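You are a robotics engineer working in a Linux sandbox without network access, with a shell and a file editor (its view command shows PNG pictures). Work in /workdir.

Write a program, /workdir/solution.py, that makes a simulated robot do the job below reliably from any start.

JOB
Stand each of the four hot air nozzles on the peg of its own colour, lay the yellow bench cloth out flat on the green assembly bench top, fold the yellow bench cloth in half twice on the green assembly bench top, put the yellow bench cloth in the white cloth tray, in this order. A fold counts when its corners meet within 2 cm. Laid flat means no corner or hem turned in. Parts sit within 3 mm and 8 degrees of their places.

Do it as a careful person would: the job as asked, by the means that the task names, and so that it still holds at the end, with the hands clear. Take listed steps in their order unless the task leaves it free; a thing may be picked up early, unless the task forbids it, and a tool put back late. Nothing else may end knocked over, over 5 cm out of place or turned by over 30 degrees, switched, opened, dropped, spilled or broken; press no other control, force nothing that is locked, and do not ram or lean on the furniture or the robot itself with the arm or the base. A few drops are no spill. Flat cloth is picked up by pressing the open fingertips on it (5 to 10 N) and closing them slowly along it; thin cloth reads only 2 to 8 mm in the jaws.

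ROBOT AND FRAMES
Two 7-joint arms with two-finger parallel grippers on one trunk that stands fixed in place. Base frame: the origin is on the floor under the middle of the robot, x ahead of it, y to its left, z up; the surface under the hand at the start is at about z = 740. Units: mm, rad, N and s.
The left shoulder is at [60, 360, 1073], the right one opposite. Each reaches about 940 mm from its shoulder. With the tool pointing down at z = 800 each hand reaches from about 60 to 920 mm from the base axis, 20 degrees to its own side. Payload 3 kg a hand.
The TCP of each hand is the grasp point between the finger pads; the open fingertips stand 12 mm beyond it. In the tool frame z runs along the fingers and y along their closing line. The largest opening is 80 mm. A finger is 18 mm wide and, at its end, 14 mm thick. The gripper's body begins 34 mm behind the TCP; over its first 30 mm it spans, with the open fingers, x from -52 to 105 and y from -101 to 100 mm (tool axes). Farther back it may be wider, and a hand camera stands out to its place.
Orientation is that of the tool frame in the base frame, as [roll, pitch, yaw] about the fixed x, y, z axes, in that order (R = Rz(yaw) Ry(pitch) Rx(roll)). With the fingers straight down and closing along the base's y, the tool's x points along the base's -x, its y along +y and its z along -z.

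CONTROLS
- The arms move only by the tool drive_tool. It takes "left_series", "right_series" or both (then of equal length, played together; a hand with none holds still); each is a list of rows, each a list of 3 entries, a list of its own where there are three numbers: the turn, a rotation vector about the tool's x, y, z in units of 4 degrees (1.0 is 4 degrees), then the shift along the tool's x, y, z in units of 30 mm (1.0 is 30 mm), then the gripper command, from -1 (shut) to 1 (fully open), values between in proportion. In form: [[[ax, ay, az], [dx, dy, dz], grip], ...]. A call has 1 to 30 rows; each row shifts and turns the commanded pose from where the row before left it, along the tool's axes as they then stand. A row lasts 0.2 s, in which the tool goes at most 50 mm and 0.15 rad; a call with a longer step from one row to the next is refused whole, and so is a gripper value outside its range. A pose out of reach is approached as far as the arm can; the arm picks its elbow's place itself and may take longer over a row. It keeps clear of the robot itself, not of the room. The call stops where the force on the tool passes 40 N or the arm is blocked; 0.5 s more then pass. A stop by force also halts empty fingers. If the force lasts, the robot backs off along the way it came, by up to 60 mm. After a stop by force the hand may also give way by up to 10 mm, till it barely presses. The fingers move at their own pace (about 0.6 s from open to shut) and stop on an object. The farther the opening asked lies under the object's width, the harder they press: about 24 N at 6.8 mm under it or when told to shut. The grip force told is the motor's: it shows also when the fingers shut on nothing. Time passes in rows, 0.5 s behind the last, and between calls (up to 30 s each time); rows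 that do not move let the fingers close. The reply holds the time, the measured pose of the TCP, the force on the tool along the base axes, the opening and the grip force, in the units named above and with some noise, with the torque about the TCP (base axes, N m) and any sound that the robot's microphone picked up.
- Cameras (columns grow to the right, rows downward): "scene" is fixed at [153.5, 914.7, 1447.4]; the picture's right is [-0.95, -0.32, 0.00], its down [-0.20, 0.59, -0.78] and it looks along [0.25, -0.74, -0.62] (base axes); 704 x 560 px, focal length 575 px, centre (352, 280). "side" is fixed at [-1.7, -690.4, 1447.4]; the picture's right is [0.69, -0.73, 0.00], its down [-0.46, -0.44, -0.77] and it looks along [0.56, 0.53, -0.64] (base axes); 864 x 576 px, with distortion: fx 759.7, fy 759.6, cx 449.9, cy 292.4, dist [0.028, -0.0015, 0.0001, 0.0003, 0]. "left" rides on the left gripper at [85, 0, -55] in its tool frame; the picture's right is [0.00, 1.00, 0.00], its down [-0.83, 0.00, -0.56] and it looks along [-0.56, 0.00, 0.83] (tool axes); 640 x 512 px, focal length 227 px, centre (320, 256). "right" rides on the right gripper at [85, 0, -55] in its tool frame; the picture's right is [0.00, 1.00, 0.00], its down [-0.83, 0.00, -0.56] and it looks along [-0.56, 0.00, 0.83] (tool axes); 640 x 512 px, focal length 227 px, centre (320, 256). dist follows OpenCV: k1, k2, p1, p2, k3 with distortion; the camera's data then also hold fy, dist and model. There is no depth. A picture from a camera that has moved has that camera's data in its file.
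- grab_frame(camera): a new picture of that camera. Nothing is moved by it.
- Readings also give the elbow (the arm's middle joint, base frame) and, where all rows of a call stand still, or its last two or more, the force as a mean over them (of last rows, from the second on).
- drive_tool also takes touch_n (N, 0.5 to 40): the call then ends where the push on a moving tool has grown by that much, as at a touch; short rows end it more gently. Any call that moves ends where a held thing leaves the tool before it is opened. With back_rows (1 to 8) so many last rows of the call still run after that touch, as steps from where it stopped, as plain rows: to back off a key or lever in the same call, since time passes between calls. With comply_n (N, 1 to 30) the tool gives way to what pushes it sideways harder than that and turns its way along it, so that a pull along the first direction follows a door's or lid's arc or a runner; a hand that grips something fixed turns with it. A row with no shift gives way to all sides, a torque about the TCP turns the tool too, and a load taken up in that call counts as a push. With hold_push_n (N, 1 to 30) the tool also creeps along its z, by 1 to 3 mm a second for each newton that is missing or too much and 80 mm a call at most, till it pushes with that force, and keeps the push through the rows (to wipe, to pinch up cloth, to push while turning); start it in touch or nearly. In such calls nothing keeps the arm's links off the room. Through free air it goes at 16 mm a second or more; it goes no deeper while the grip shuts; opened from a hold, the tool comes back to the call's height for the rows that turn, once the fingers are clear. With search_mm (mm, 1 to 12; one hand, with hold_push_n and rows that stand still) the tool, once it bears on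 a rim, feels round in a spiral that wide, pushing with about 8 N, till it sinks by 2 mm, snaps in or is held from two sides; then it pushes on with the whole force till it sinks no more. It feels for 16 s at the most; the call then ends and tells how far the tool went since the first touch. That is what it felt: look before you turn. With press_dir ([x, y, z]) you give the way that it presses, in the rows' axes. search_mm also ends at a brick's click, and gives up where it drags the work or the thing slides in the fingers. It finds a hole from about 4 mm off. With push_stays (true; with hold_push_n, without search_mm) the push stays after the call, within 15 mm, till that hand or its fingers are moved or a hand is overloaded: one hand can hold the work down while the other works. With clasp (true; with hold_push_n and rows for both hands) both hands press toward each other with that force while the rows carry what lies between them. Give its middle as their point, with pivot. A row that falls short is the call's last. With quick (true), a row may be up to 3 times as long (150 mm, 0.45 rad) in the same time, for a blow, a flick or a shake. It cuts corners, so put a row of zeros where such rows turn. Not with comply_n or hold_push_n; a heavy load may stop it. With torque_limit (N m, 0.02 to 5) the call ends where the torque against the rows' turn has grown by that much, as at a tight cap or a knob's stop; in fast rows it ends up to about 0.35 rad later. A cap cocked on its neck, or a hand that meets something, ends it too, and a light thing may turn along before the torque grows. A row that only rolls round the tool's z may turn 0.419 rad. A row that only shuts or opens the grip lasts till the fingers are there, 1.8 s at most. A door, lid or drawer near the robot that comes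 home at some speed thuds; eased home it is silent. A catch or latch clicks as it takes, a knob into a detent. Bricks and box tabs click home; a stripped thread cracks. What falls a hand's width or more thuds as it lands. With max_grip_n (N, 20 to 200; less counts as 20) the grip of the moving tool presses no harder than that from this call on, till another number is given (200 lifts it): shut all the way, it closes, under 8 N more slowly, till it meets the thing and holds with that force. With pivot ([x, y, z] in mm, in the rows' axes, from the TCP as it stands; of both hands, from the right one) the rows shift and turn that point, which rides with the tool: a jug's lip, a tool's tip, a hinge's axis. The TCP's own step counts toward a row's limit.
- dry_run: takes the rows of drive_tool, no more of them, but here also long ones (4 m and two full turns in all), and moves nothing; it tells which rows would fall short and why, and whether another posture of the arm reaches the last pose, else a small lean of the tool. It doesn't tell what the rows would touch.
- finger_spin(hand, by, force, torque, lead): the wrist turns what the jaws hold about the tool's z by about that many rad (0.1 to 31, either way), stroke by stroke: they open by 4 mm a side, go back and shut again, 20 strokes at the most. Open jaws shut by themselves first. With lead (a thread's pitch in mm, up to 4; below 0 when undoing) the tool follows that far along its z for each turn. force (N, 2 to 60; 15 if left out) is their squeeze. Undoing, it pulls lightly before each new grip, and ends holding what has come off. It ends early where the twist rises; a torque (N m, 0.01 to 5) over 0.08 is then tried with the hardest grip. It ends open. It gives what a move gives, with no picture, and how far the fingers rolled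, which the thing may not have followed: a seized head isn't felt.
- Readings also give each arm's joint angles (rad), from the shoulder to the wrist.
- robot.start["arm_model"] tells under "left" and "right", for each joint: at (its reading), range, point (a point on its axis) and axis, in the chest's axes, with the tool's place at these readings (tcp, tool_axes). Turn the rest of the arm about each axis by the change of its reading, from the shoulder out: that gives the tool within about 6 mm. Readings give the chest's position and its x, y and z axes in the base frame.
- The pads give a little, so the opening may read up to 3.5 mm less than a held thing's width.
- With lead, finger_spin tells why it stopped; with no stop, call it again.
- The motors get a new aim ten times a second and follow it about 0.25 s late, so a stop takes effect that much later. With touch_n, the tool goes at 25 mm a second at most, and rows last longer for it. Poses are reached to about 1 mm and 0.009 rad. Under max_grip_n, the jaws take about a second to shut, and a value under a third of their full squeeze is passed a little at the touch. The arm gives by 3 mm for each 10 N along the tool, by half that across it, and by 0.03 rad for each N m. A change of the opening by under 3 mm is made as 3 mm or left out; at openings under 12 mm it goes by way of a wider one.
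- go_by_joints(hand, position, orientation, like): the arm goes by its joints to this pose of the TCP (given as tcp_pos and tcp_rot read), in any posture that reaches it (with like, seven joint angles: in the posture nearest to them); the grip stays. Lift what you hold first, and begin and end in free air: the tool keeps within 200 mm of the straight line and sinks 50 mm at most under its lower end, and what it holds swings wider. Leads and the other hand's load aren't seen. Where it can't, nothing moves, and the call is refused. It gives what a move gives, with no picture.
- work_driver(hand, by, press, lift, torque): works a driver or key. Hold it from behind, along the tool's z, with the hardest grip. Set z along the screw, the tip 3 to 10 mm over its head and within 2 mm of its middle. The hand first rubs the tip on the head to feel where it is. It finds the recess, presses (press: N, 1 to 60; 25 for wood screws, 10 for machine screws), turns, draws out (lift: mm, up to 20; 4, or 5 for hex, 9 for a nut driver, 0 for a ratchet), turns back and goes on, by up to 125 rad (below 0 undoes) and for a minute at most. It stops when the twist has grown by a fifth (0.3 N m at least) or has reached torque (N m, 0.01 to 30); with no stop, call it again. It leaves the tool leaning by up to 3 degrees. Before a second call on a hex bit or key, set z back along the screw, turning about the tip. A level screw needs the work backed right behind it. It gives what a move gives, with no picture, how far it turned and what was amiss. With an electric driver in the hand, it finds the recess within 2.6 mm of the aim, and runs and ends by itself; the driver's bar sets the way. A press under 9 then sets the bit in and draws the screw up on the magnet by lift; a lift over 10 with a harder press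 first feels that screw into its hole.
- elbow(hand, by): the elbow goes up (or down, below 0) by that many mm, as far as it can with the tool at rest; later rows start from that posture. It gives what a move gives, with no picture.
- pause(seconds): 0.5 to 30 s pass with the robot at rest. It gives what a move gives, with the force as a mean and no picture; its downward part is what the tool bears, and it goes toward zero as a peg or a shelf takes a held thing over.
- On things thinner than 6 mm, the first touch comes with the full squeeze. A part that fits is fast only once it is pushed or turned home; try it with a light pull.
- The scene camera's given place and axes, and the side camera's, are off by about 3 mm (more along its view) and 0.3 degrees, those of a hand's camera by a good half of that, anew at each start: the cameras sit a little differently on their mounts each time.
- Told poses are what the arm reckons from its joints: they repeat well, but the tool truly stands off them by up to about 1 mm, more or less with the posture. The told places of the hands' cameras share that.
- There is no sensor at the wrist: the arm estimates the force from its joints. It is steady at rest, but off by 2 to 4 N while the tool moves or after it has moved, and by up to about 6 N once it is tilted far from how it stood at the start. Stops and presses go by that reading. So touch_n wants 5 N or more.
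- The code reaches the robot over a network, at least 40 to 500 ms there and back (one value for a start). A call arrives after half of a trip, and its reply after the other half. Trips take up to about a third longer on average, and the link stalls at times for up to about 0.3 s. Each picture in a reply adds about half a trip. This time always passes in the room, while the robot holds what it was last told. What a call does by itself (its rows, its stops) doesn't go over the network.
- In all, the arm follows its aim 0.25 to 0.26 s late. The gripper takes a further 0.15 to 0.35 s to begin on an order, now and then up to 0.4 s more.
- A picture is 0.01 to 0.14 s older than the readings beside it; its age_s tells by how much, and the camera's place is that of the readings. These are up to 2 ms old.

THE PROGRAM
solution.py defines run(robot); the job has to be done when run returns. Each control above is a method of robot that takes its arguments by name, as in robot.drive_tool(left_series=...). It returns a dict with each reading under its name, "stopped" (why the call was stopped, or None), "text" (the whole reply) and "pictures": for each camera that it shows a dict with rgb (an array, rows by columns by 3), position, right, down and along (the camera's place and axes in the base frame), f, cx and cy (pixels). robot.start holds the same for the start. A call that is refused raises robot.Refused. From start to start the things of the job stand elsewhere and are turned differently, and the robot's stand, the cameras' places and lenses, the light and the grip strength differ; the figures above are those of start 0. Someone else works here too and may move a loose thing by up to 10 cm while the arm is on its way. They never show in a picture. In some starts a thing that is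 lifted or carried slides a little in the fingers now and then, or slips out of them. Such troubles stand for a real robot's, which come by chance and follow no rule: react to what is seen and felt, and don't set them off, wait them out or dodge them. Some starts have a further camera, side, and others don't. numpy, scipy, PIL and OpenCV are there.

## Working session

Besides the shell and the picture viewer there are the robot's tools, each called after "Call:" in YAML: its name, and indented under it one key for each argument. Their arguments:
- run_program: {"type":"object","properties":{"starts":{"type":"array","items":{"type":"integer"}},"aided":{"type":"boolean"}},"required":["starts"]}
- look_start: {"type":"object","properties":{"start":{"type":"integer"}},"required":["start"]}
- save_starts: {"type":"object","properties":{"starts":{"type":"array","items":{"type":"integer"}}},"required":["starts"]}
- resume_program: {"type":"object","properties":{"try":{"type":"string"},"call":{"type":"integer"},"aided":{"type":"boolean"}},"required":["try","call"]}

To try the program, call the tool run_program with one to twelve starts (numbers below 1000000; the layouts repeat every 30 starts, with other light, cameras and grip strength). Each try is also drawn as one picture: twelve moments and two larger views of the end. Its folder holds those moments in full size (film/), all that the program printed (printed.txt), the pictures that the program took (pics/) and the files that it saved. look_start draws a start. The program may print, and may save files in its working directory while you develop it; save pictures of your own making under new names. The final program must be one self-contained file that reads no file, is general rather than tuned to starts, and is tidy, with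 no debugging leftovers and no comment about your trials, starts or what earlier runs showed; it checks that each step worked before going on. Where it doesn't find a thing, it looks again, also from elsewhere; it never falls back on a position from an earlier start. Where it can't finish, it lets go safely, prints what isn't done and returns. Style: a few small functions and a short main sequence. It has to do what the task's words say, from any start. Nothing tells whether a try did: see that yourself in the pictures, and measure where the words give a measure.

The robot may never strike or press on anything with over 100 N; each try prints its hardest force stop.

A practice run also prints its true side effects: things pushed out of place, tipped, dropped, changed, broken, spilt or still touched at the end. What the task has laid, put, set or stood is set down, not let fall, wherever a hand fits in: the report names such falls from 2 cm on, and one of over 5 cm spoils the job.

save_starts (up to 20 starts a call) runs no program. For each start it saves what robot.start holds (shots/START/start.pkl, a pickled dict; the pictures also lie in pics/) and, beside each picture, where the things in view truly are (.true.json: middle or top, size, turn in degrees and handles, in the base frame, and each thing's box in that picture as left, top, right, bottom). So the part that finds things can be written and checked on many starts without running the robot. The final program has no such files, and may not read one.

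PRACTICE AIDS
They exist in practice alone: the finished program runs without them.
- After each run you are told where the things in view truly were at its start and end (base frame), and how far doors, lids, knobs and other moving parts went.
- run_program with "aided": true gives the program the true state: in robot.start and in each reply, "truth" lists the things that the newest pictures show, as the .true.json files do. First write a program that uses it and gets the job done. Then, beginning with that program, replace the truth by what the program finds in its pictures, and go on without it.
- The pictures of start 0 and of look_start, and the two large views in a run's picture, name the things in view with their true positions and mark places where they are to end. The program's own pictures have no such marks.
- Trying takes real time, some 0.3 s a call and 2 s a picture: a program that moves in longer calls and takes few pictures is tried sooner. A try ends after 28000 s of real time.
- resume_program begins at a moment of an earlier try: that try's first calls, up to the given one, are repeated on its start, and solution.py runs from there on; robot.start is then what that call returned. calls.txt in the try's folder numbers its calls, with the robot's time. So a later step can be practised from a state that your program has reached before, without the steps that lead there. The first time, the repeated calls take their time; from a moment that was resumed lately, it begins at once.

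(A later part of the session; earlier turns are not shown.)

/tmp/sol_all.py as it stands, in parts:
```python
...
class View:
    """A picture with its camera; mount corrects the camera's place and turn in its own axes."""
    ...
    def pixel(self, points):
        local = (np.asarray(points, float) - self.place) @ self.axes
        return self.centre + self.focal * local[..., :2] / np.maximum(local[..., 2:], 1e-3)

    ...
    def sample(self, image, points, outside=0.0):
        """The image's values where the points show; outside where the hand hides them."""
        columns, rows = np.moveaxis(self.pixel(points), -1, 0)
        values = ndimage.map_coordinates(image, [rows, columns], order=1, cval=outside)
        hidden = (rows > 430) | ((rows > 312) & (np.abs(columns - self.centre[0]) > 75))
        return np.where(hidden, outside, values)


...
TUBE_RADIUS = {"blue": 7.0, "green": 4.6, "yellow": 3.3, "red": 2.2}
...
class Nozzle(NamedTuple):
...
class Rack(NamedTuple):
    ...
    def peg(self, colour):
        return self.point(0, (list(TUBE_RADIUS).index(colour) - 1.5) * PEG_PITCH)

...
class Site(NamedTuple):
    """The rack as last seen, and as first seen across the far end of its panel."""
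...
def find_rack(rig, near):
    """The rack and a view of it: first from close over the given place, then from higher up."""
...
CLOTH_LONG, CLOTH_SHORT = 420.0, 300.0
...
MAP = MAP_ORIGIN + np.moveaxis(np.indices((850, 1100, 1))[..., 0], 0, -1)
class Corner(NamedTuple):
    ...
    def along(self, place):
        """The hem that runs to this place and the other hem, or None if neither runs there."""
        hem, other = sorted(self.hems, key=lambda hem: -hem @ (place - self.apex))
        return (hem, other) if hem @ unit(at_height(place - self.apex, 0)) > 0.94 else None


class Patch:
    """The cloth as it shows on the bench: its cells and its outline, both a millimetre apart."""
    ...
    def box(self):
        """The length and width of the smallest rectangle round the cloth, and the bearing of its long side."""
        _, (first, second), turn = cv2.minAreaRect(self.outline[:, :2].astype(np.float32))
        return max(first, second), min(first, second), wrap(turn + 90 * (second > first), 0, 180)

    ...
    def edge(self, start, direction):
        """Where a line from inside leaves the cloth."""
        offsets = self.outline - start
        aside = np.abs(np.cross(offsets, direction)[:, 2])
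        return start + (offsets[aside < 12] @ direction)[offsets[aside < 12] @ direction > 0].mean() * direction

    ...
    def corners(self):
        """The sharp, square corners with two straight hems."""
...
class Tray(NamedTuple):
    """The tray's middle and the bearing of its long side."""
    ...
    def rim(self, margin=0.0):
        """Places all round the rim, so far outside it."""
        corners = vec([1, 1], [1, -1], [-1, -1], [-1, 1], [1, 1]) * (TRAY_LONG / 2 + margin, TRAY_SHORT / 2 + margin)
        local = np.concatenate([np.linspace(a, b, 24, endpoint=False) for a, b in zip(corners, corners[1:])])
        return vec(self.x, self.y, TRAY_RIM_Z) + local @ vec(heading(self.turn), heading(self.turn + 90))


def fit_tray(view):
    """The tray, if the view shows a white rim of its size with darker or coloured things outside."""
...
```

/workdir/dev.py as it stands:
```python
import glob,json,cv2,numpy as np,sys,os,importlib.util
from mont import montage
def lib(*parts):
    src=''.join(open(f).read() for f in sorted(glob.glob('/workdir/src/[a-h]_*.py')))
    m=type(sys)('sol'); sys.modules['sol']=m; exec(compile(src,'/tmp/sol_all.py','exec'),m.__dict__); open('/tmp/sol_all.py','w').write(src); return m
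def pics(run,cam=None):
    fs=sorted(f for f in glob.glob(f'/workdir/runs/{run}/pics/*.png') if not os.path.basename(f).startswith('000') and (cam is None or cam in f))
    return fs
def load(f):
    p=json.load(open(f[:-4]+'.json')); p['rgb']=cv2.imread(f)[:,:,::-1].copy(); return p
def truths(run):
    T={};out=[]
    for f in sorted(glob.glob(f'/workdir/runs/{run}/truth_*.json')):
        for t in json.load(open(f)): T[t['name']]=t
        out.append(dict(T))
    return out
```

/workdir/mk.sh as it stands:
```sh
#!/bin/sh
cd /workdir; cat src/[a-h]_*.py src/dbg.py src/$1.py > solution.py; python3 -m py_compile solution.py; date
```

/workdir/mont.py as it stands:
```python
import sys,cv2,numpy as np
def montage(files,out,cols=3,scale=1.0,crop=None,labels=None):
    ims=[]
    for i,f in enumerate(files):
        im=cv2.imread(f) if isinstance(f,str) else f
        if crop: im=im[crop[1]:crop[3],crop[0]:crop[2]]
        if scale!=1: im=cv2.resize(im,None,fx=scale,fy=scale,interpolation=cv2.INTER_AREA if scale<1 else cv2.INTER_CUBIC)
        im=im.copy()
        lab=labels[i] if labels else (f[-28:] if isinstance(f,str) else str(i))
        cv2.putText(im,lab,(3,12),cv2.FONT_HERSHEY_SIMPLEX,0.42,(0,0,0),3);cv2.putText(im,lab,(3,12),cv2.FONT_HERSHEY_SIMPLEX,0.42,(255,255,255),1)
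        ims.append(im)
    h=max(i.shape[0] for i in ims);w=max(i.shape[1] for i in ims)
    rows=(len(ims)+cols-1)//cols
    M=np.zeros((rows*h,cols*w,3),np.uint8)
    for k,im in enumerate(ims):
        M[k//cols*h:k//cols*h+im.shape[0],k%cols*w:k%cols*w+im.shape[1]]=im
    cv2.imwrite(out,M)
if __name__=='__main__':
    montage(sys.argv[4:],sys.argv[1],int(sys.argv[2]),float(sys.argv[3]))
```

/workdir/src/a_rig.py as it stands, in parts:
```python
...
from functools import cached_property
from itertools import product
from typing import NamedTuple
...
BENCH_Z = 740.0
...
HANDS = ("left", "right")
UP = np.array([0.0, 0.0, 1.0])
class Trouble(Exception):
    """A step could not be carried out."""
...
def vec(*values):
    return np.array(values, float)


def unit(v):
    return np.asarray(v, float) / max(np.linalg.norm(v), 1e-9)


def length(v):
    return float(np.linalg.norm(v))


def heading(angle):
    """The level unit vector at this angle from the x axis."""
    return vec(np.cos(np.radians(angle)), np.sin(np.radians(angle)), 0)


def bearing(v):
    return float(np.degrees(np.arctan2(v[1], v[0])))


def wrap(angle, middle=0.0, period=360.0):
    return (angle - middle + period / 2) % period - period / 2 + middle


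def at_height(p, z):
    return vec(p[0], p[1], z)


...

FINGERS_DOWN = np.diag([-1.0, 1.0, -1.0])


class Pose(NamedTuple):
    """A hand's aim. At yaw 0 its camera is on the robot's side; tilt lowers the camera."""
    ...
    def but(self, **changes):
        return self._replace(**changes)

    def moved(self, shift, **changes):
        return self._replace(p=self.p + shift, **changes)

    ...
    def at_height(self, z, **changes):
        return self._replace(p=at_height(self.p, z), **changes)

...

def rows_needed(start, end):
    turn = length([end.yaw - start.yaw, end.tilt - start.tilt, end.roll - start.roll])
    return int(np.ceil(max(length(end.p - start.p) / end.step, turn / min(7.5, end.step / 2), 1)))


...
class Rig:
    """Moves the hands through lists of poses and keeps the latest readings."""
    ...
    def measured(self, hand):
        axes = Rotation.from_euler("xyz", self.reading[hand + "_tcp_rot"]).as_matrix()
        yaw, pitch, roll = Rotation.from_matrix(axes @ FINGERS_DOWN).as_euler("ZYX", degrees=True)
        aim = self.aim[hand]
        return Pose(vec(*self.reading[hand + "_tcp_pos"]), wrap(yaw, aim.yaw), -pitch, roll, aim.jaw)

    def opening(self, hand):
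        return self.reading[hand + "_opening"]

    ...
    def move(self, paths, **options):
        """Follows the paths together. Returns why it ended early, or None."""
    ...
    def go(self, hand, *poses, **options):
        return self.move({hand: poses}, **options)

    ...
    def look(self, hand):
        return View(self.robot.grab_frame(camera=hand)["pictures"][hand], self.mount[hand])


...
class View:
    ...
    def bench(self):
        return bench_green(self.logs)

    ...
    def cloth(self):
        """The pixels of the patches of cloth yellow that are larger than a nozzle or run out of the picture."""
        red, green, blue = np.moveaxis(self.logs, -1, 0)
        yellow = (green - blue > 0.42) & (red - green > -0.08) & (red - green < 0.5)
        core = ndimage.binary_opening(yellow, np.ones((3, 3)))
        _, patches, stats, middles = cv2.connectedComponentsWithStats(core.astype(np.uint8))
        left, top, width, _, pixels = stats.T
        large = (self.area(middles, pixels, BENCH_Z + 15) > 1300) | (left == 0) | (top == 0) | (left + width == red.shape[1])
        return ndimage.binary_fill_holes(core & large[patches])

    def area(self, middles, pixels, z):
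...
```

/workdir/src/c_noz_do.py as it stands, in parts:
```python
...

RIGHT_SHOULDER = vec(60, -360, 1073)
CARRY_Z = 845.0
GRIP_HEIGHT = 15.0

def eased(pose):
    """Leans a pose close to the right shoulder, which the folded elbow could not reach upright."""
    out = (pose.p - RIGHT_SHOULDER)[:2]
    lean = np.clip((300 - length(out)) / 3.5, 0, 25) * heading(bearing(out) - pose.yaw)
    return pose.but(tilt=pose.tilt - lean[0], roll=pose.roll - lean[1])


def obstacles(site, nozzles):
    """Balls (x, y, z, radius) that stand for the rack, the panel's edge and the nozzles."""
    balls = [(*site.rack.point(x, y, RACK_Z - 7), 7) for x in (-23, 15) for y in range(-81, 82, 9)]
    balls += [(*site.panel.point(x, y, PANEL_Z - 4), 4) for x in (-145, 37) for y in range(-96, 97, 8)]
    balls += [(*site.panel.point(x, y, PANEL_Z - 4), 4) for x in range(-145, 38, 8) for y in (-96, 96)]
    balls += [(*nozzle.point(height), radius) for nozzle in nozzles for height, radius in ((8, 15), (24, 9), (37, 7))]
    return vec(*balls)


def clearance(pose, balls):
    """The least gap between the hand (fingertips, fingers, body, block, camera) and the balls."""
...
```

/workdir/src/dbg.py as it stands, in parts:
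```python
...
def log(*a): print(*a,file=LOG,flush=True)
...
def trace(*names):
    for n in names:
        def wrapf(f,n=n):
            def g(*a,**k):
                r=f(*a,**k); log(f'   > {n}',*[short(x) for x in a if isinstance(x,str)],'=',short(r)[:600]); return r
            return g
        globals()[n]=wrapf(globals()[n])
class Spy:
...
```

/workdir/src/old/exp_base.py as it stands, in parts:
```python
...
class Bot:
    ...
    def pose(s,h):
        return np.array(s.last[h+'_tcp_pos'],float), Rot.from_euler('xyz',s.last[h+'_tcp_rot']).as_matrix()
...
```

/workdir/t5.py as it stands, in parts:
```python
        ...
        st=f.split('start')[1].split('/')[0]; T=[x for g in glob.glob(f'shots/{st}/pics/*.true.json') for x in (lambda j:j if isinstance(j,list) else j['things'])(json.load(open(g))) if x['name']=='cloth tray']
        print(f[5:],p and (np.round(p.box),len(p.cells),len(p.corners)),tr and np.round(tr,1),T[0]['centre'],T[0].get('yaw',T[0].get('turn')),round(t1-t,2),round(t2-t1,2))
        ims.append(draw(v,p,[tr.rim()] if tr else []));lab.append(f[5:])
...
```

View /workdir/view/a.png

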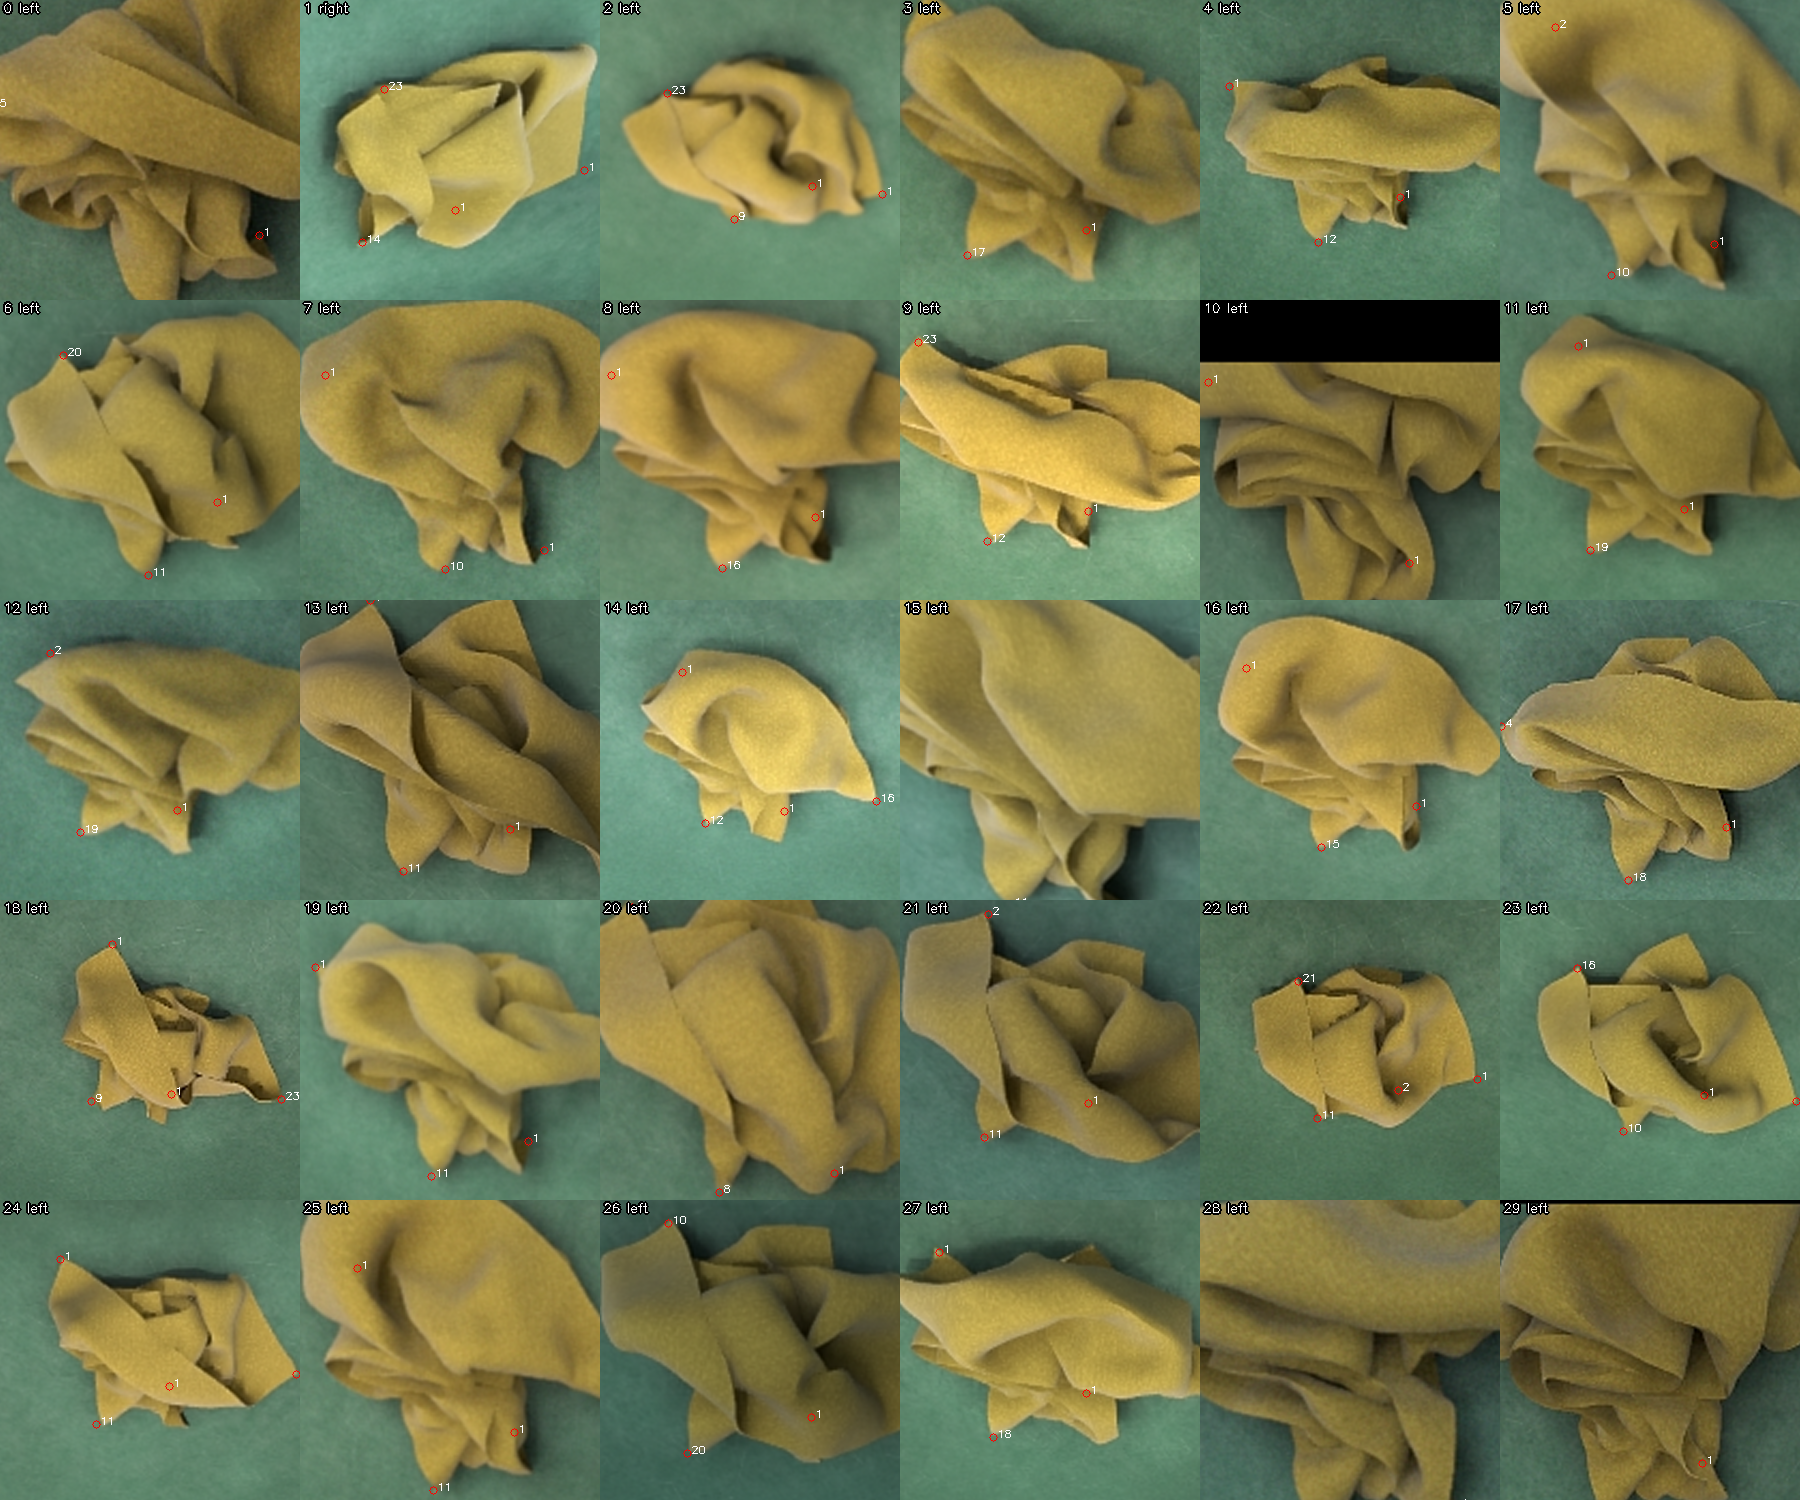

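```bash
cd /workdir; sed -i "s/T\[0\]\['centre'\],T\[0\].get('yaw',T\[0\].get('turn'))/T and (T[0]['centre'],T[0]['yaw'])/" t5.py; python3 t5.py
```

```text
014_start1/pics/002_left.png (array([208., 147., -72.]), 24030, 1) [619.7 378.1  -3.5] ([619.0, 380.0, 755.0], -93.0) 0.2 0.58
014_start10/pics/002_left.png (array([217., 177., -56.]), 21879, 1) [472.1 277.2 -13.6] ([469.0, 277.0, 755.0], -104.0) 0.23 0.5
014_start13/pics/002_left.png (array([188., 153., -82.]), 17714, 0) [523.4 273.2  14.1] ([523.0, 275.0, 755.0], -76.0) 0.15 0.57
014_start18/pics/002_left.png (array([197., 174., -78.]), 20680, 0) [564.  318.6  -1. ] [] 0.15 0.58
014_start25/pics/002_left.png (array([180., 180.,  33.]), 22939, 1) [6.417e+02 3.725e+02 2.000e-01] ([641.0, 373.0, 755.0], -90.0) 0.19 0.6
014_start3/pics/002_left.png (array([212., 140.,  76.]), 18034, 1) [596.3 396.   -1.8] ([596.0, 397.0, 755.0], -92.0) 0.21 0.57
005_start0/pics/070_left.png (array([450., 228.,  89.]), 66069, 3) None ([562.0, 409.0, 755.0], -95.0) 0.17 0.68
006_start0/pics/092_left.png (array([410., 273.,   1.]), 89590, 1) [558.3 407.2  -4.8] ([562.0, 409.0, 755.0], -95.0) 0.21 0.72
008_start0/pics/113_left.png (array([414., 295., -88.]), 103506, 4) None ([562.0, 409.0, 755.0], -95.0) 0.19 0.63
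009_start0/pics/129_left.png (array([426., 155.,  88.]), 58548, 3) [559.8 406.9  -4.4] ([562.0, 409.0, 755.0], -95.0) 0.23 0.61
012_start0/pics/139_left.png (array([392., 307.,   1.]), 104604, 3) None ([562.0, 409.0, 755.0], -95.0) 0.2 0.53
012_start0/pics/148_left.png (array([381., 307.,   1.]), 104213, 1) None ([562.0, 409.0, 755.0], -95.0) 0.16 0.7
```

View /workdir/view/a.png

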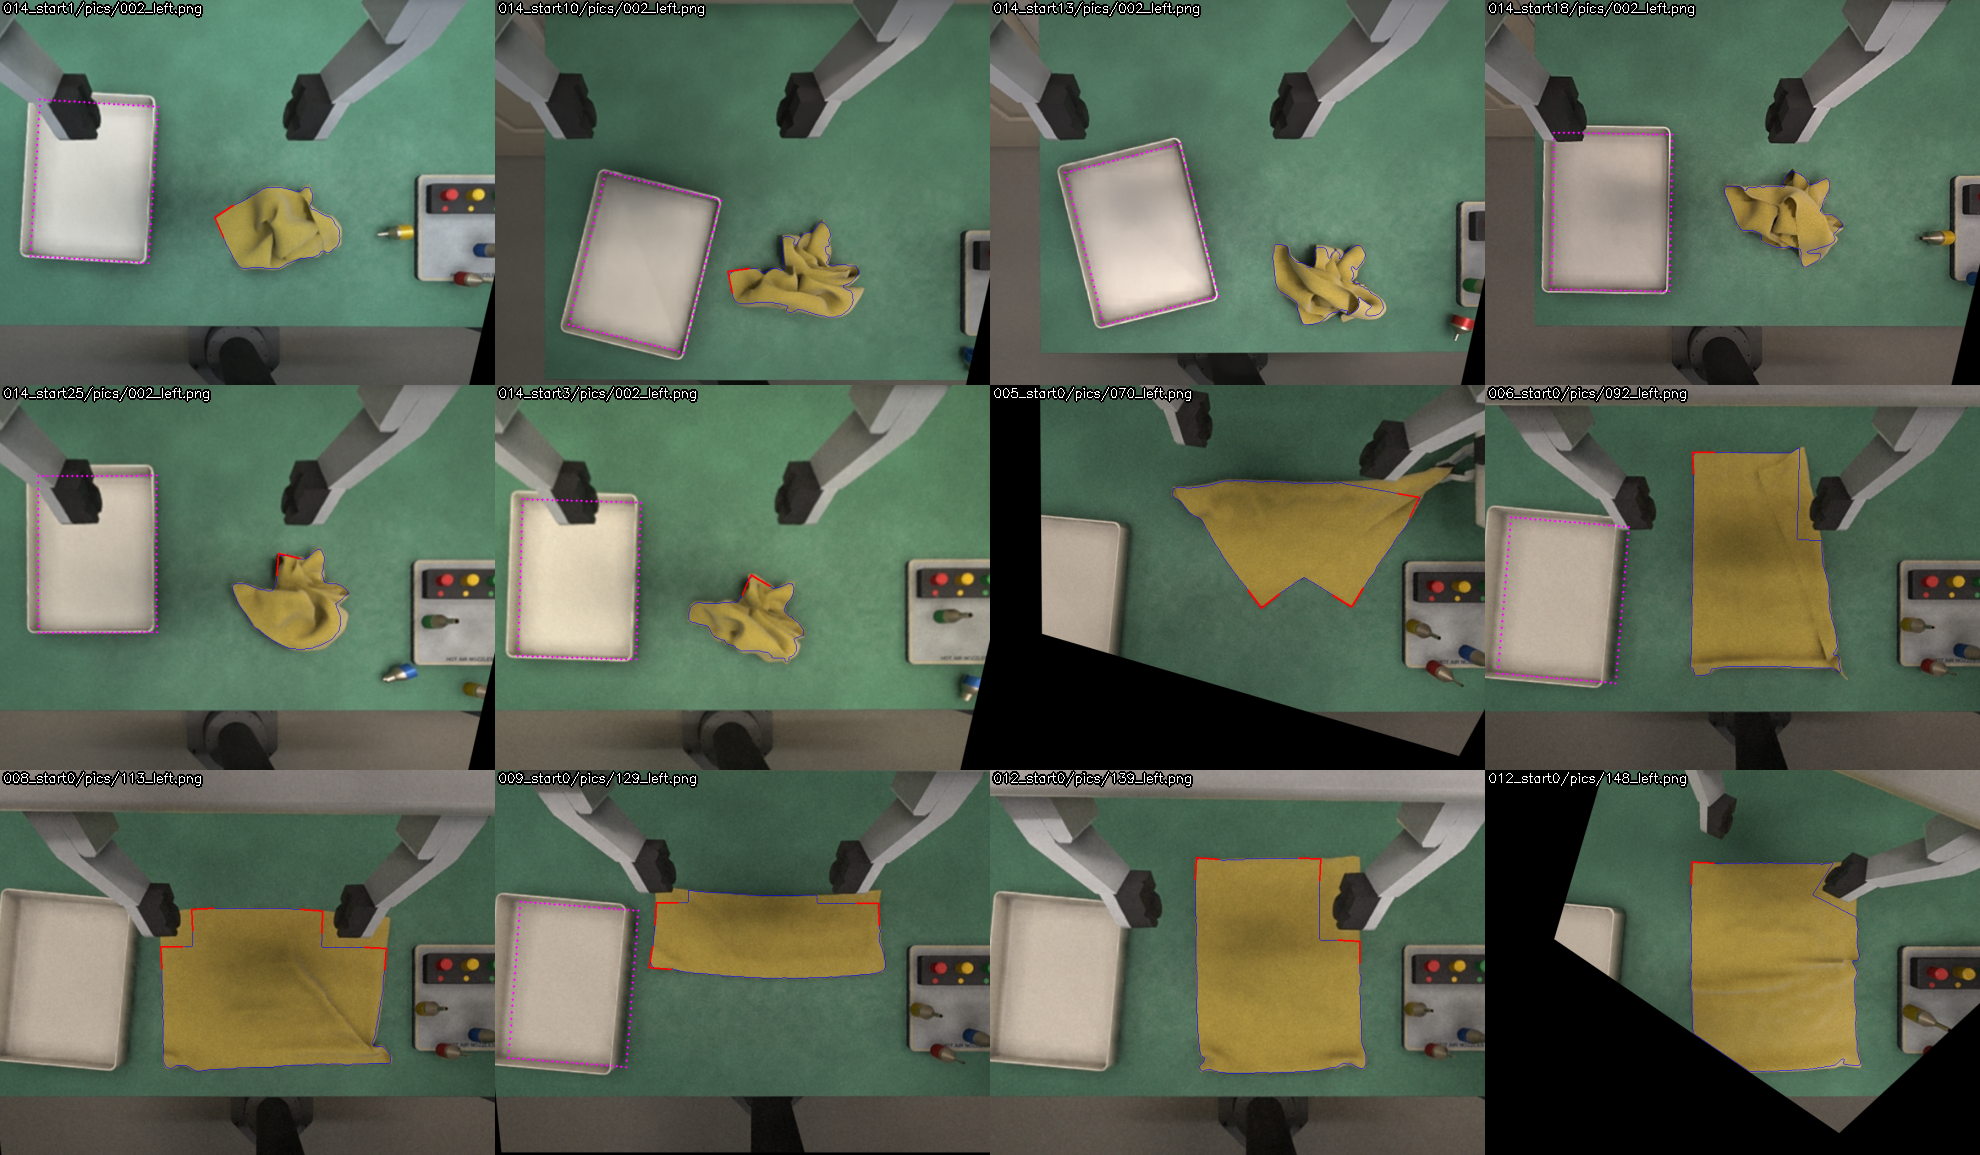

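```bash
cd /workdir; python3 - <<'E'
from dev import *
S=lib()
def tr(st):
    T=[x for g in glob.glob(f'shots/{st}/pics/*.true.json') for x in (lambda j:j if isinstance(j,list) else j['things'])(json.load(open(g))) if x['name']=='cloth tray']
    return S.Tray(*T[0]['centre'][:2],T[0]['yaw']+90) if T else None
fs=sorted(glob.glob('runs/014_start*/pics/002_left.png'))+['runs/008_start0/pics/113_left.png','runs/012_start0/pics/139_left.png']+[f'shots/{s}/pics/000_left.png' for s in range(30)]
for f in fs:
    st=f.split('start')[1].split('/')[0] if 'start' in f else f.split('/')[1]
    t=tr(st)
    if t is None: continue
    v=S.View(load(f)); r,g,b=np.moveaxis(v.logs,-1,0); lv=np.median(r[v.bench])
    o=[]
    for m in (-12,-4,8):
        pts=t.rim(m); u=v.pixel(pts); ok=(u[:,0]>0)&(u[:,0]<639)&(u[:,1]>0)&(u[:,1]<310)
        if ok.sum()<30: break
        o.append([np.percentile(v.sample(x,pts[ok]),[5,50,95]).round(2).tolist() for x in ((r-lv,r-g,g-b) if m<0 else (r-lv,))])
    if len(o)==3: print(st,ok.sum(),o[1],o[2])
E
```

```text
1 56 [[0.46, 0.59, 0.67], [0.0, 0.05, 0.07], [0.07, 0.08, 0.1]] [[-0.47, -0.29, -0.15]]
10 96 [[0.07, 0.57, 0.76], [0.03, 0.06, 0.08], [0.07, 0.09, 0.11]] [[-0.59, -0.29, -0.03]]
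13 78 [[0.23, 0.57, 0.8], [0.05, 0.06, 0.08], [0.08, 0.09, 0.11]] [[-0.29, -0.11, 0.11]]
25 51 [[0.47, 0.62, 0.73], [0.04, 0.05, 0.06], [0.07, 0.08, 0.1]] [[-0.48, -0.2, -0.12]]
3 59 [[0.58, 0.68, 0.74], [0.02, 0.05, 0.06], [0.07, 0.08, 0.09]] [[-0.39, -0.16, -0.08]]
0 50 [[0.61, 0.77, 0.85], [0.07, 0.08, 0.09], [0.09, 0.11, 0.12]] [[-0.15, -0.02, 0.43]]
0 60 [[0.67, 0.77, 0.84], [0.06, 0.07, 0.09], [0.09, 0.11, 0.12]] [[-0.12, -0.05, 0.47]]
0 61 [[0.54, 0.66, 0.76], [0.03, 0.05, 0.06], [0.08, 0.11, 0.12]] [[-0.63, -0.08, 0.03]]
1 56 [[0.53, 0.66, 0.7], [-0.05, 0.06, 0.07], [0.06, 0.08, 0.11]] [[-0.12, -0.05, 0.12]]
2 96 [[0.49, 0.68, 0.8], [0.0, 0.05, 0.07], [0.08, 0.1, 0.12]] [[-0.49, -0.08, 0.13]]
3 89 [[0.6, 0.75, 0.89], [-0.04, 0.03, 0.06], [0.08, 0.09, 0.12]] [[-0.23, 0.0, 0.21]]
4 96 [[0.51, 0.75, 0.9], [0.04, 0.06, 0.08], [0.07, 0.1, 0.11]] [[-0.37, -0.08, 0.12]]
5 96 [[0.42, 0.56, 0.8], [-0.07, -0.01, 0.06], [0.09, 0.11, 0.14]] [[-0.34, -0.15, -0.05]]
6 96 [[0.39, 0.67, 0.82], [0.0, 0.05, 0.06], [0.09, 0.1, 0.11]] [[-0.39, -0.15, 0.04]]
7 96 [[0.41, 0.6, 0.81], [0.04, 0.06, 0.08], [0.08, 0.1, 0.12]] [[-0.52, -0.15, -0.03]]
8 96 [[0.02, 0.56, 0.81], [-0.24, -0.04, 0.06], [0.08, 0.12, 0.18]] [[-0.38, -0.06, 0.04]]
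9 95 [[0.42, 0.71, 0.85], [-0.02, 0.04, 0.07], [0.07, 0.1, 0.13]] [[-0.23, -0.06, 0.05]]
10 57 [[0.33, 0.64, 0.74], [0.06, 0.07, 0.08], [0.07, 0.08, 0.1]] [[-0.4, -0.28, -0.13]]
11 96 [[0.29, 0.6, 0.76], [0.04, 0.06, 0.07], [0.08, 0.09, 0.12]] [[-0.47, -0.18, -0.06]]
12 96 [[0.48, 0.69, 0.8], [0.04, 0.06, 0.07], [0.09, 0.11, 0.12]] [[-0.52, -0.14, 0.13]]
13 96 [[0.46, 0.72, 0.86], [0.05, 0.06, 0.07], [0.08, 0.1, 0.11]] [[-0.36, -0.08, -0.0]]
14 96 [[0.5, 0.68, 0.87], [-0.02, 0.05, 0.07], [0.09, 0.11, 0.12]] [[-0.15, -0.05, 0.26]]
15 74 [[0.29, 0.64, 0.84], [-0.16, 0.05, 0.06], [0.09, 0.1, 0.16]] [[-0.2, -0.01, 0.17]]
16 94 [[0.39, 0.68, 0.83], [0.02, 0.04, 0.08], [0.08, 0.1, 0.12]] [[-0.2, -0.1, 0.17]]
17 96 [[0.11, 0.69, 0.88], [-0.2, 0.05, 0.07], [0.08, 0.1, 0.18]] [[-0.22, -0.06, 0.2]]
19 96 [[0.44, 0.63, 0.75], [0.04, 0.06, 0.07], [0.09, 0.1, 0.12]] [[-0.37, -0.1, 0.31]]
20 66 [[0.27, 0.65, 0.77], [-0.01, 0.05, 0.06], [0.07, 0.09, 0.1]] [[-0.45, -0.17, -0.02]]
21 71 [[0.35, 0.61, 0.77], [-0.04, 0.06, 0.07], [0.1, 0.11, 0.14]] [[-0.36, -0.15, 0.19]]
22 96 [[0.52, 0.76, 0.95], [-0.08, 0.01, 0.07], [0.08, 0.1, 0.15]] [[-0.2, -0.01, 0.29]]
23 96 [[0.5, 0.71, 0.81], [-0.01, 0.01, 0.06], [0.08, 0.1, 0.12]] [[-0.4, -0.13, -0.02]]
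25 96 [[0.55, 0.72, 0.8], [0.04, 0.05, 0.06], [0.08, 0.09, 0.11]] [[-0.32, -0.15, -0.08]]
26 66 [[0.49, 0.66, 0.72], [0.04, 0.05, 0.06], [0.08, 0.1, 0.11]] [[-0.64, -0.18, -0.02]]
27 65 [[0.58, 0.81, 0.88], [0.05, 0.06, 0.07], [0.08, 0.09, 0.11]] [[-0.23, -0.09, 0.08]]
28 68 [[0.58, 0.7, 0.82], [-0.05, 0.03, 0.07], [0.07, 0.11, 0.13]] [[-0.4, -0.06, 0.04]]
29 80 [[0.37, 0.72, 0.86], [-0.01, 0.05, 0.08], [0.06, 0.09, 0.12]] [[-0.28, -0.07, 0.04]]
```

```bash
cd /workdir; python3 - <<'E'
p='/workdir/src/c_noz_do.py'; s=open(p).read()
i=s.index('def eased'); j=s.index('def obstacles')
s=s[:i]+s[j:]
s=s.replace('RIGHT_SHOULDER = vec(60, -360, 1073)\n','')
open(p,'w').write(s)
p='/workdir/src/a_rig.py'; s=open(p).read()
s=s.replace('''def rows_needed(''','''def eased(pose, hand="right"):
    """Leans a pose that the arm could not reach upright: inwards near its shoulder, outwards far from it."""
    out = pose.p - SHOULDER[hand]
    far, leans = length(out[:2]), np.radians(np.arange(60))
    wrist = np.hypot(far - 210 * np.sin(leans) - 88 * np.cos(leans), out[2] + 210 * np.cos(leans) - 88 * np.sin(leans))
    lean = np.argmax(wrist <= max(690, wrist.min())) - np.clip((300 - far) / 3.5, 0, 25)
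    tilt, roll, _ = lean * heading(bearing(out) - pose.yaw)
    return pose.but(tilt=pose.tilt + tilt, roll=pose.roll + roll)


def rows_needed(''')
s=s.replace('''FINGERS_DOWN = np.diag([-1.0, 1.0, -1.0])
''','''FINGERS_DOWN = np.diag([-1.0, 1.0, -1.0])
SHOULDER = {"left": vec(60, 360, 1073), "right": vec(60, -360, 1073)}
''')
s=s.replace('''        return ndimage.binary_fill_holes(core & large[patches])
''','''        sheen = (green - blue > 0.24) & (red - green > -0.08)
        return ndimage.binary_fill_holes(ndimage.binary_dilation(core & large[patches], iterations=4, mask=sheen & ~self.bench))
''')
open(p,'w').write(s)
E
cat > src/e_cloth_do.py <<'E'


# ---------------------------------------------------------------- handling cloth

SIDE = {"left": 1, "right": -1}
OTHER = {"left": "right", "right": "left"}
OUTWARD = {"left": -90.0, "right": 90.0}
PINCH_Z = 751.0
SIDE_INSET, HEM_INSET = 17.0, 24.0


class Lane(NamedTuple):
    """The free strip of bench between the panel and the tray, and balls for what stands beside it."""
    near: float
    y: float
    balls: np.ndarray

    def point(self, x, y=0.0, z=BENCH_Z):
        return vec(self.near + x, self.y + y, z)

    def allows(self, hand, grip):
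        return 280 < length((grip.p - SHOULDER[hand])[:2]) < 785 and clearance(grip, self.balls) > 3


def look_down(rig, hand, place):
    rig.go(hand, eased(Pose(place, OUTWARD[hand], -8), hand))
    return rig.look(hand)


def park(rig, hand, lane):
    rig.go(hand, Pose(lane.point(150, 310 * SIDE[hand], 980), OUTWARD[hand]))


def find_tray(rig, near):
    """The tray and a view of it, looking from further places if need be."""
    for shift in ((0, 0, 0), (0, -150, 40), (0, 130, 40), (150, 0, 40), (-130, 0, 40)):
        view = look_down(rig, "left", at_height(near, 1100) + shift)
        if tray := fit_tray(view):
            return tray, view
    raise Trouble("the tray was not found")


def find_lane(rig, site):
    tray, view = find_tray(rig, site.panel.point(0, 680))
    green = view.sample(view.bench.astype(np.float32), MAP[:, ::10]).mean(1)
    front = MAP[np.argmax(green > 0.5 * green.max()), 0, 0]
    racked = [Nozzle(colour, site.rack.peg(colour), UP) for colour in TUBE_RADIUS]
    balls = np.r_[obstacles(site, racked), [(*(place - 7 * UP), 7) for place in tray.rim(-3)]]
    return Lane(max(front + 15, 350), (site.panel.point(0, 110)[1] + tray.rim()[:, 1].min()) / 2, balls), tray


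def ridge_grip(hand, place, direction, jaw=36):
    """A grip that raises a ridge in the top layer, running this way from the place."""
    return Pose(at_height(place, PINCH_Z), wrap(bearing(direction), OUTWARD[hand]), jaw=jaw), 2 * direction


def edge_grip(hand, edge, inward):
    """A grip on all layers: one finger stays on the cloth while the other pushes its edge up."""
    yaw = wrap(bearing(inward) - 90, OUTWARD[hand] / 3, 180)
    return Pose(at_height(edge + 13 * inward, PINCH_Z), yaw, roll=4 * inward @ heading(yaw + 90), jaw=46), 21 * inward


def hold(rig, paths):
    """Moves hands that hold the cloth, and tells if one of them has lost it or was held up."""
    rig.move(paths)
    for hand, poses in paths.items():
        if rig.opening(hand) < 0.7 or length(rig.measured(hand).p - poses[-1].p) > 25:
            raise Slipped


def pinch(rig, grips):
    """Presses open fingertips on the cloth and closes them slowly; a grip is a pose and its slide meanwhile."""
    rig.move({hand: [grip.at_height(860), grip.at_height(785)] for hand, (grip, _) in grips.items()})
    if any(length((rig.measured(hand).p - grip.p)[:2]) > 5 for hand, (grip, _) in grips.items()):
        raise Slipped
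    if rig.move({hand: [grip.but(step=8)] for hand, (grip, _) in grips.items()}, touch_n=16):
        rig.move({hand: [rig.aim[hand].moved(-2.5 * UP)] for hand in grips})
    closing = {}
    for hand, (grip, slide) in grips.items():
        jaws = [*np.linspace(grip.jaw, 13, 7)[1:], 0, 0]
        closing[hand] = [rig.aim[hand].moved(slide * (1 - jaw / grip.jaw), jaw=jaw) for jaw in jaws]
    if rig.move(closing):
        rig.move({hand: [rig.aim[hand].moved(-2 * UP)] * 2 for hand in grips})
    hold(rig, {hand: [rig.aim[hand].moved(25 * UP, step=13)] for hand in grips})


def release(rig, hands, shift=np.zeros(3)):
    opened = {hand: rig.aim[hand].moved(shift, jaw=40) for hand in hands}
    rig.move({hand: [pose, pose, pose.moved(30 * UP, step=15), pose.at_height(870)] for hand, pose in opened.items()})


def put_down(rig, lane):
    """Lays whatever the hands still hold on to the lane and lets go."""
    rig.move({hand: [rig.aim[hand].at_height(max(rig.aim[hand].p[2], 830))] for hand in HANDS})
    holders = [hand for hand in HANDS if rig.aim[hand].jaw == 0 and rig.opening(hand) > 0.7]
    for hand in set(HANDS) - set(holders):
        park(rig, hand, lane)
    if holders:
        places = {hand: lane.point(220, 110 * SIDE[hand] * (len(holders) - 1)) for hand in holders}
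        rig.move({hand: [eased(Pose(at_height(place, z), OUTWARD[hand], jaw=0), hand)
                         for z in (max(rig.aim[hand].p[2], 900), 800)] for hand, place in places.items()})
        release(rig, holders)


def hand_line(rig):
    """The middle, length and turn of the line from the right hand to the left."""
    left, right = rig.aim["left"].p, rig.aim["right"].p
    return (left + right) / 2, length((left - right)[:2]), bearing(left - right) - 90


def carry_line(rig, span, stations, yaws=OUTWARD, step=40):
    """Carries the cloth in both hands, this far apart, through stations of their middle and turn."""
    middle, _, turn = hand_line(rig)
    paths = {hand: [] for hand in HANDS}
    for end, end_turn in stations:
        pieces = int(np.ceil(max(abs(end_turn - turn) / 20, length(end - middle) / 160, 1)))
        for share in np.arange(1, pieces + 1) / pieces:
            place, angle = middle + share * (end - middle), turn + share * (end_turn - turn)
            for hand in HANDS:
                offset = SIDE[hand] * span / 2 * heading(angle + 90)
                paths[hand].append(eased(Pose(place + offset, angle + yaws[hand], jaw=0, step=step), hand))
        middle, turn = end, end_turn
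    hold(rig, paths)


# ---------------------------------------------------------------- laying the cloth flat

def take_tip(rig, lane, patch, outwardness, hand=None):
    """Pinches the outermost tip that a hand can get at, and returns that hand."""
    for tip in patch.outline[np.argsort(-outwardness)[::8]]:
        inward = unit(patch.cells[np.linalg.norm(patch.cells - tip, axis=1) < 55].mean(0) - tip)
        taker = hand or ("left" if inward[1] < 0 else "right")
        grip = ridge_grip(taker, tip + 28 * inward, inward, 34)
        if lane.allows(taker, grip[0]):
            if not hand:
                park(rig, OTHER[taker], lane)
            pinch(rig, {taker: grip})
            return taker
    raise Slipped


def take_diagonal(rig, lane, patch):
    """Hangs the cloth from one hand and trails it on the bench, so that the other can take the farthest corner.

    Goes on from hand to hand until they hold opposite corners. Returns the hand that took the last one."""
    holder = take_tip(rig, lane, patch, np.linalg.norm(patch.outline - patch.middle, axis=1))
    for _ in range(4):
        side, taker = SIDE[holder], OTHER[holder]
        places = ((200, 0, 1020), (200, -130 * side, 1275), (200, 215 * side, 985))
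        hold(rig, {holder: [eased(Pose(lane.point(*place), OUTWARD[holder], jaw=0), holder) for place in places]})
        patch = Patch(look_down(rig, taker, lane.point(200, -60 * side, 1000)))
        take_tip(rig, lane, patch, -side * patch.outline[:, 1], taker)
        if hand_line(rig)[1] > 200:
            return taker
        hold(rig, {holder: [rig.aim[holder].but(p=lane.point(200, 160 * side, 810))]})
        release(rig, [holder])
        park(rig, holder, lane)
        holder = taker
    raise Slipped


def hem_grip(hand, corner, towards):
    hem, side_hem = corner.along(towards)
    return ridge_grip(hand, corner.apex + SIDE_INSET * hem + HEM_INSET * side_hem, hem)


def take_short_hem(rig, lane, keeper):
    """Lays the cloth down doubled along its held diagonal, and moves one hand to the corner next to the keeper's."""
    mover = OTHER[keeper]
    carry_line(rig, 400, [(lane.point(330, 0, 1030), 0)])
    rig.move({hand: [rig.aim[hand].moved(vec(0, 35 * SIDE[hand], 0), step=6)] for hand in HANDS}, touch_n=5)
    carry_line(rig, hand_line(rig)[1] - 8, [(lane.point(350, 0, 1000), 0), (lane.point(100, 0, 800), 0), (lane.point(70, 0, 795), 0)])
    rig.go(mover, rig.aim[mover].but(p=lane.point(70, 175 * SIDE[mover], 778)))
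    release(rig, [mover])
    held = rig.aim[keeper].p
    for corner in Patch(look_down(rig, mover, lane.point(230, 60 * SIDE[mover], 1060))).corners:
        if corner.along(held) and 230 < length(corner.apex - held) < 330:
            return pinch(rig, {mover: hem_grip(mover, corner, held)})
    raise Slipped


def short_hem_grips(patch, lane):
    """Grips for both hands on the two corners of a straight short hem that lies across the lane, if there is one."""
    for left, right in permutations(patch.corners, 2):
        across = left.apex - right.apex
        if abs(length(across) - CLOTH_SHORT) < 18 and across[1] > 190 and left.along(right.apex) and right.along(left.apex):
            grips = {"left": hem_grip("left", left, right.apex), "right": hem_grip("right", right, left.apex)}
            if all(lane.allows(hand, grip) for hand, (grip, _) in grips.items()):
                return grips
    return None


def spread(rig, lane, way):
    """Lifts the cloth by its held short hem and draws it out along the lane, away from the robot or (-1) towards it."""
    middle, span, turn = hand_line(rig)
    end = 240 + way * (CLOTH_LONG / 2 - HEM_INSET - 30)
    stations = [(at_height(middle, 850), turn), (lane.point(end - way * 380, 0, 1120), 0), (lane.point(end - way * 440, 0, 1175), 0),
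                (lane.point(end - way * 45, 0, 790), 0), (lane.point(end, 0, 772), 0)]
    carry_line(rig, CLOTH_SHORT - 2 * SIDE_INSET, stations)
    release(rig, HANDS)


def flaws(patch):
    """For each corner, as [near, far] by [right, left], how far the cloth falls short of its full length there."""
    turn = patch.box[2]
    quad = patch.quad(turn)
    short = CLOTH_LONG - np.linalg.norm(quad[1] - quad[0], axis=-1)
    sharp = vec(*([any(length(corner.apex - place) < 8 for corner in patch.corners) for place in end] for end in quad))
    return quad, short, sharp


def smooth(rig, patch, end):
    """Draws the two corners at one end of the cloth outwards under shut fingertips."""
    turn = patch.box[2]
    quad, short, _ = flaws(patch)
    outward = (2 * end - 1) * heading(turn)
    paths = {}
    for hand, corner in zip(("right", "left"), quad[end]):
        aside = SIDE[hand] * heading(turn + 90)
        start = Pose(at_height(corner - 10 * outward - 14 * aside, 752), turn + OUTWARD[hand], jaw=0)
        stop = start.moved(np.clip(2 * short.max() + 10, 20, 60) * outward + 5 * aside, step=8)
        poses = [start.at_height(850), start.at_height(770), start.but(step=7), stop, stop.at_height(775, step=12), stop.at_height(870)]
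        paths[hand] = [eased(pose, hand) for pose in poses]
    rig.move(paths)


# ---------------------------------------------------------------- folding and stowing

def drape(rig, hang, turn, way, end, yaws=OUTWARD):
    """Lifts the cloth by its held middle line until the halves hang together, and draws it down on its side."""
    middle, span, first_turn = hand_line(rig)
    top, ahead = BENCH_Z + hang + 30, way * heading(turn)
    stations = [(at_height(middle, top), first_turn), (at_height(end, top) - (hang + 75) * ahead, turn),
                (at_height(end, 780) - 60 * ahead, turn), (at_height(end, 764), turn)]
    carry_line(rig, span + 4, stations, yaws, step=30)
    release(rig, HANDS, 8 * ahead)


def fold_line(patch):
    """The middles of the right and the left long side, and the direction from the one to the other."""
    turn = patch.box[2]
    right, left = patch.quad(turn).mean(0)
    across = unit(left - right)
    return patch.edge((left + right) / 2, -across), patch.edge((left + right) / 2, across), across


def fold_once(rig, lane, patch):
    right, left, across = fold_line(patch)
    pinch(rig, {"left": ridge_grip("left", left - SIDE_INSET * across, -across),
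                "right": ridge_grip("right", right + SIDE_INSET * across, across)})
    drape(rig, CLOTH_LONG / 2, -55, -1, lane.point(150, 80))


def fold_again(rig, lane, patch):
    right, left, across = fold_line(patch)
    pinch(rig, {"left": ridge_grip("left", left - SIDE_INSET * across, -across), "right": edge_grip("right", right, across)})
    drape(rig, CLOTH_SHORT / 2, 20, 1, lane.point(290, 50), {"left": -90, "right": 0})


def stow(rig, lane, patch, tray):
    """Takes the folded cloth by its last fold and draws it over the rim into the tray."""
    ahead = heading(wrap(patch.box[2] + 90, 20, 180))
    grip = edge_grip("left", patch.edge(patch.middle, ahead), -ahead)
    pinch(rig, {"left": grip})
    into = heading(tray.turn + 90)
    held = Pose(rig.aim["left"].p, grip[0].yaw + wrap(bearing(into) - bearing(ahead)), jaw=0, step=25)
    middle = vec(tray.x, tray.y, 0)
    path = ((-130, 915), (-60, 860), (25, 795), (58, 770))
    hold(rig, {"left": [rig.aim["left"].at_height(915, step=25), *(held.but(p=middle + way * into + z * UP) for way, z in path)]})
    release(rig, ["left"])
E
sed -i 's/from itertools import product/from itertools import permutations, product/' src/a_rig.py
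cat > src/x3.py <<'E'
trace('find_lane','take_tip','take_diagonal','hand_line','fold_line')
def see(rig,lane,z=1100,place=None):
    park(rig,'right',lane)
    patch=Patch(look_down(rig,'left',lane.point(210,0,z) if place is None else at_height(place,z)))
    q,s,sh=flaws(patch)
    log('   SEE box',short(np.array(patch.box)),'area',len(patch.cells),'quad',short(q[...,:2].round()),'short',short(s),'sharp',sh.astype(int).tolist())
    return patch
def run(robot):
    spy=Spy(robot); spy.cloth_on=True; rig=Rig(spy)
    try:
        rack,_=find_rack(rig,vec(540,-330,0)); site=Site(rack,rack)
        lane,tray=find_lane(rig,site)
        smoothed=0
        for n in range(6):
            try:
                patch=see(rig,lane); q,s,sh=flaws(patch); L,W,turn=patch.box
                nearly=len(patch.cells)>0.86*126000 and abs(turn)<30
                if nearly and sh.all() and s.max()<12: log('FLAT'); break
                if nearly and smoothed<2:
                    log('SMOOTH'); smoothed+=1; smooth(rig,patch,int(sh[1].sum()<=sh[0].sum()))
                elif grips:=short_hem_grips(patch,lane):
                    log('HEM'); smoothed=0; pinch(rig,grips); spread(rig,lane,1 if hand_line(rig)[0][0]>patch.middle[0] else -1)
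                else:
                    log('HANG'); smoothed=0; take_short_hem(rig,lane,take_diagonal(rig,lane,patch)); spread(rig,lane,1)
            except Slipped:
                log('SLIPPED',traceback.format_exc()[-420:]); put_down(rig,lane)
                if n>=2: return
        else: return
        log('FOLD1'); fold_once(rig,lane,patch); patch=see(rig,lane,1030)
        log('FOLD2'); fold_again(rig,lane,patch); patch=see(rig,lane,980)
        log('STOW'); stow(rig,lane,patch,tray); see(rig,lane,980,vec(tray.x,tray.y,0))
    except Exception: log(traceback.format_exc()); print(traceback.format_exc()[-300:])
E
./mk.sh x3; python3 t5.py | tail -4
```

```text
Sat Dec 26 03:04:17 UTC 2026
008_start0/pics/113_left.png (array([418., 296., -88.]), 105142, 4) None ([562.0, 409.0, 755.0], -95.0) 0.18 0.55
009_start0/pics/129_left.png (array([429., 157.,  88.]), 59394, 4) [559.8 406.9  -4.4] ([562.0, 409.0, 755.0], -95.0) 0.17 0.56
012_start0/pics/139_left.png (array([395., 308.,   1.]), 106123, 3) None ([562.0, 409.0, 755.0], -95.0) 0.17 0.49
012_start0/pics/148_left.png (array([384., 309.,   1.]), 105635, 2) None ([562.0, 409.0, 755.0], -95.0) 0.17 0.63
```

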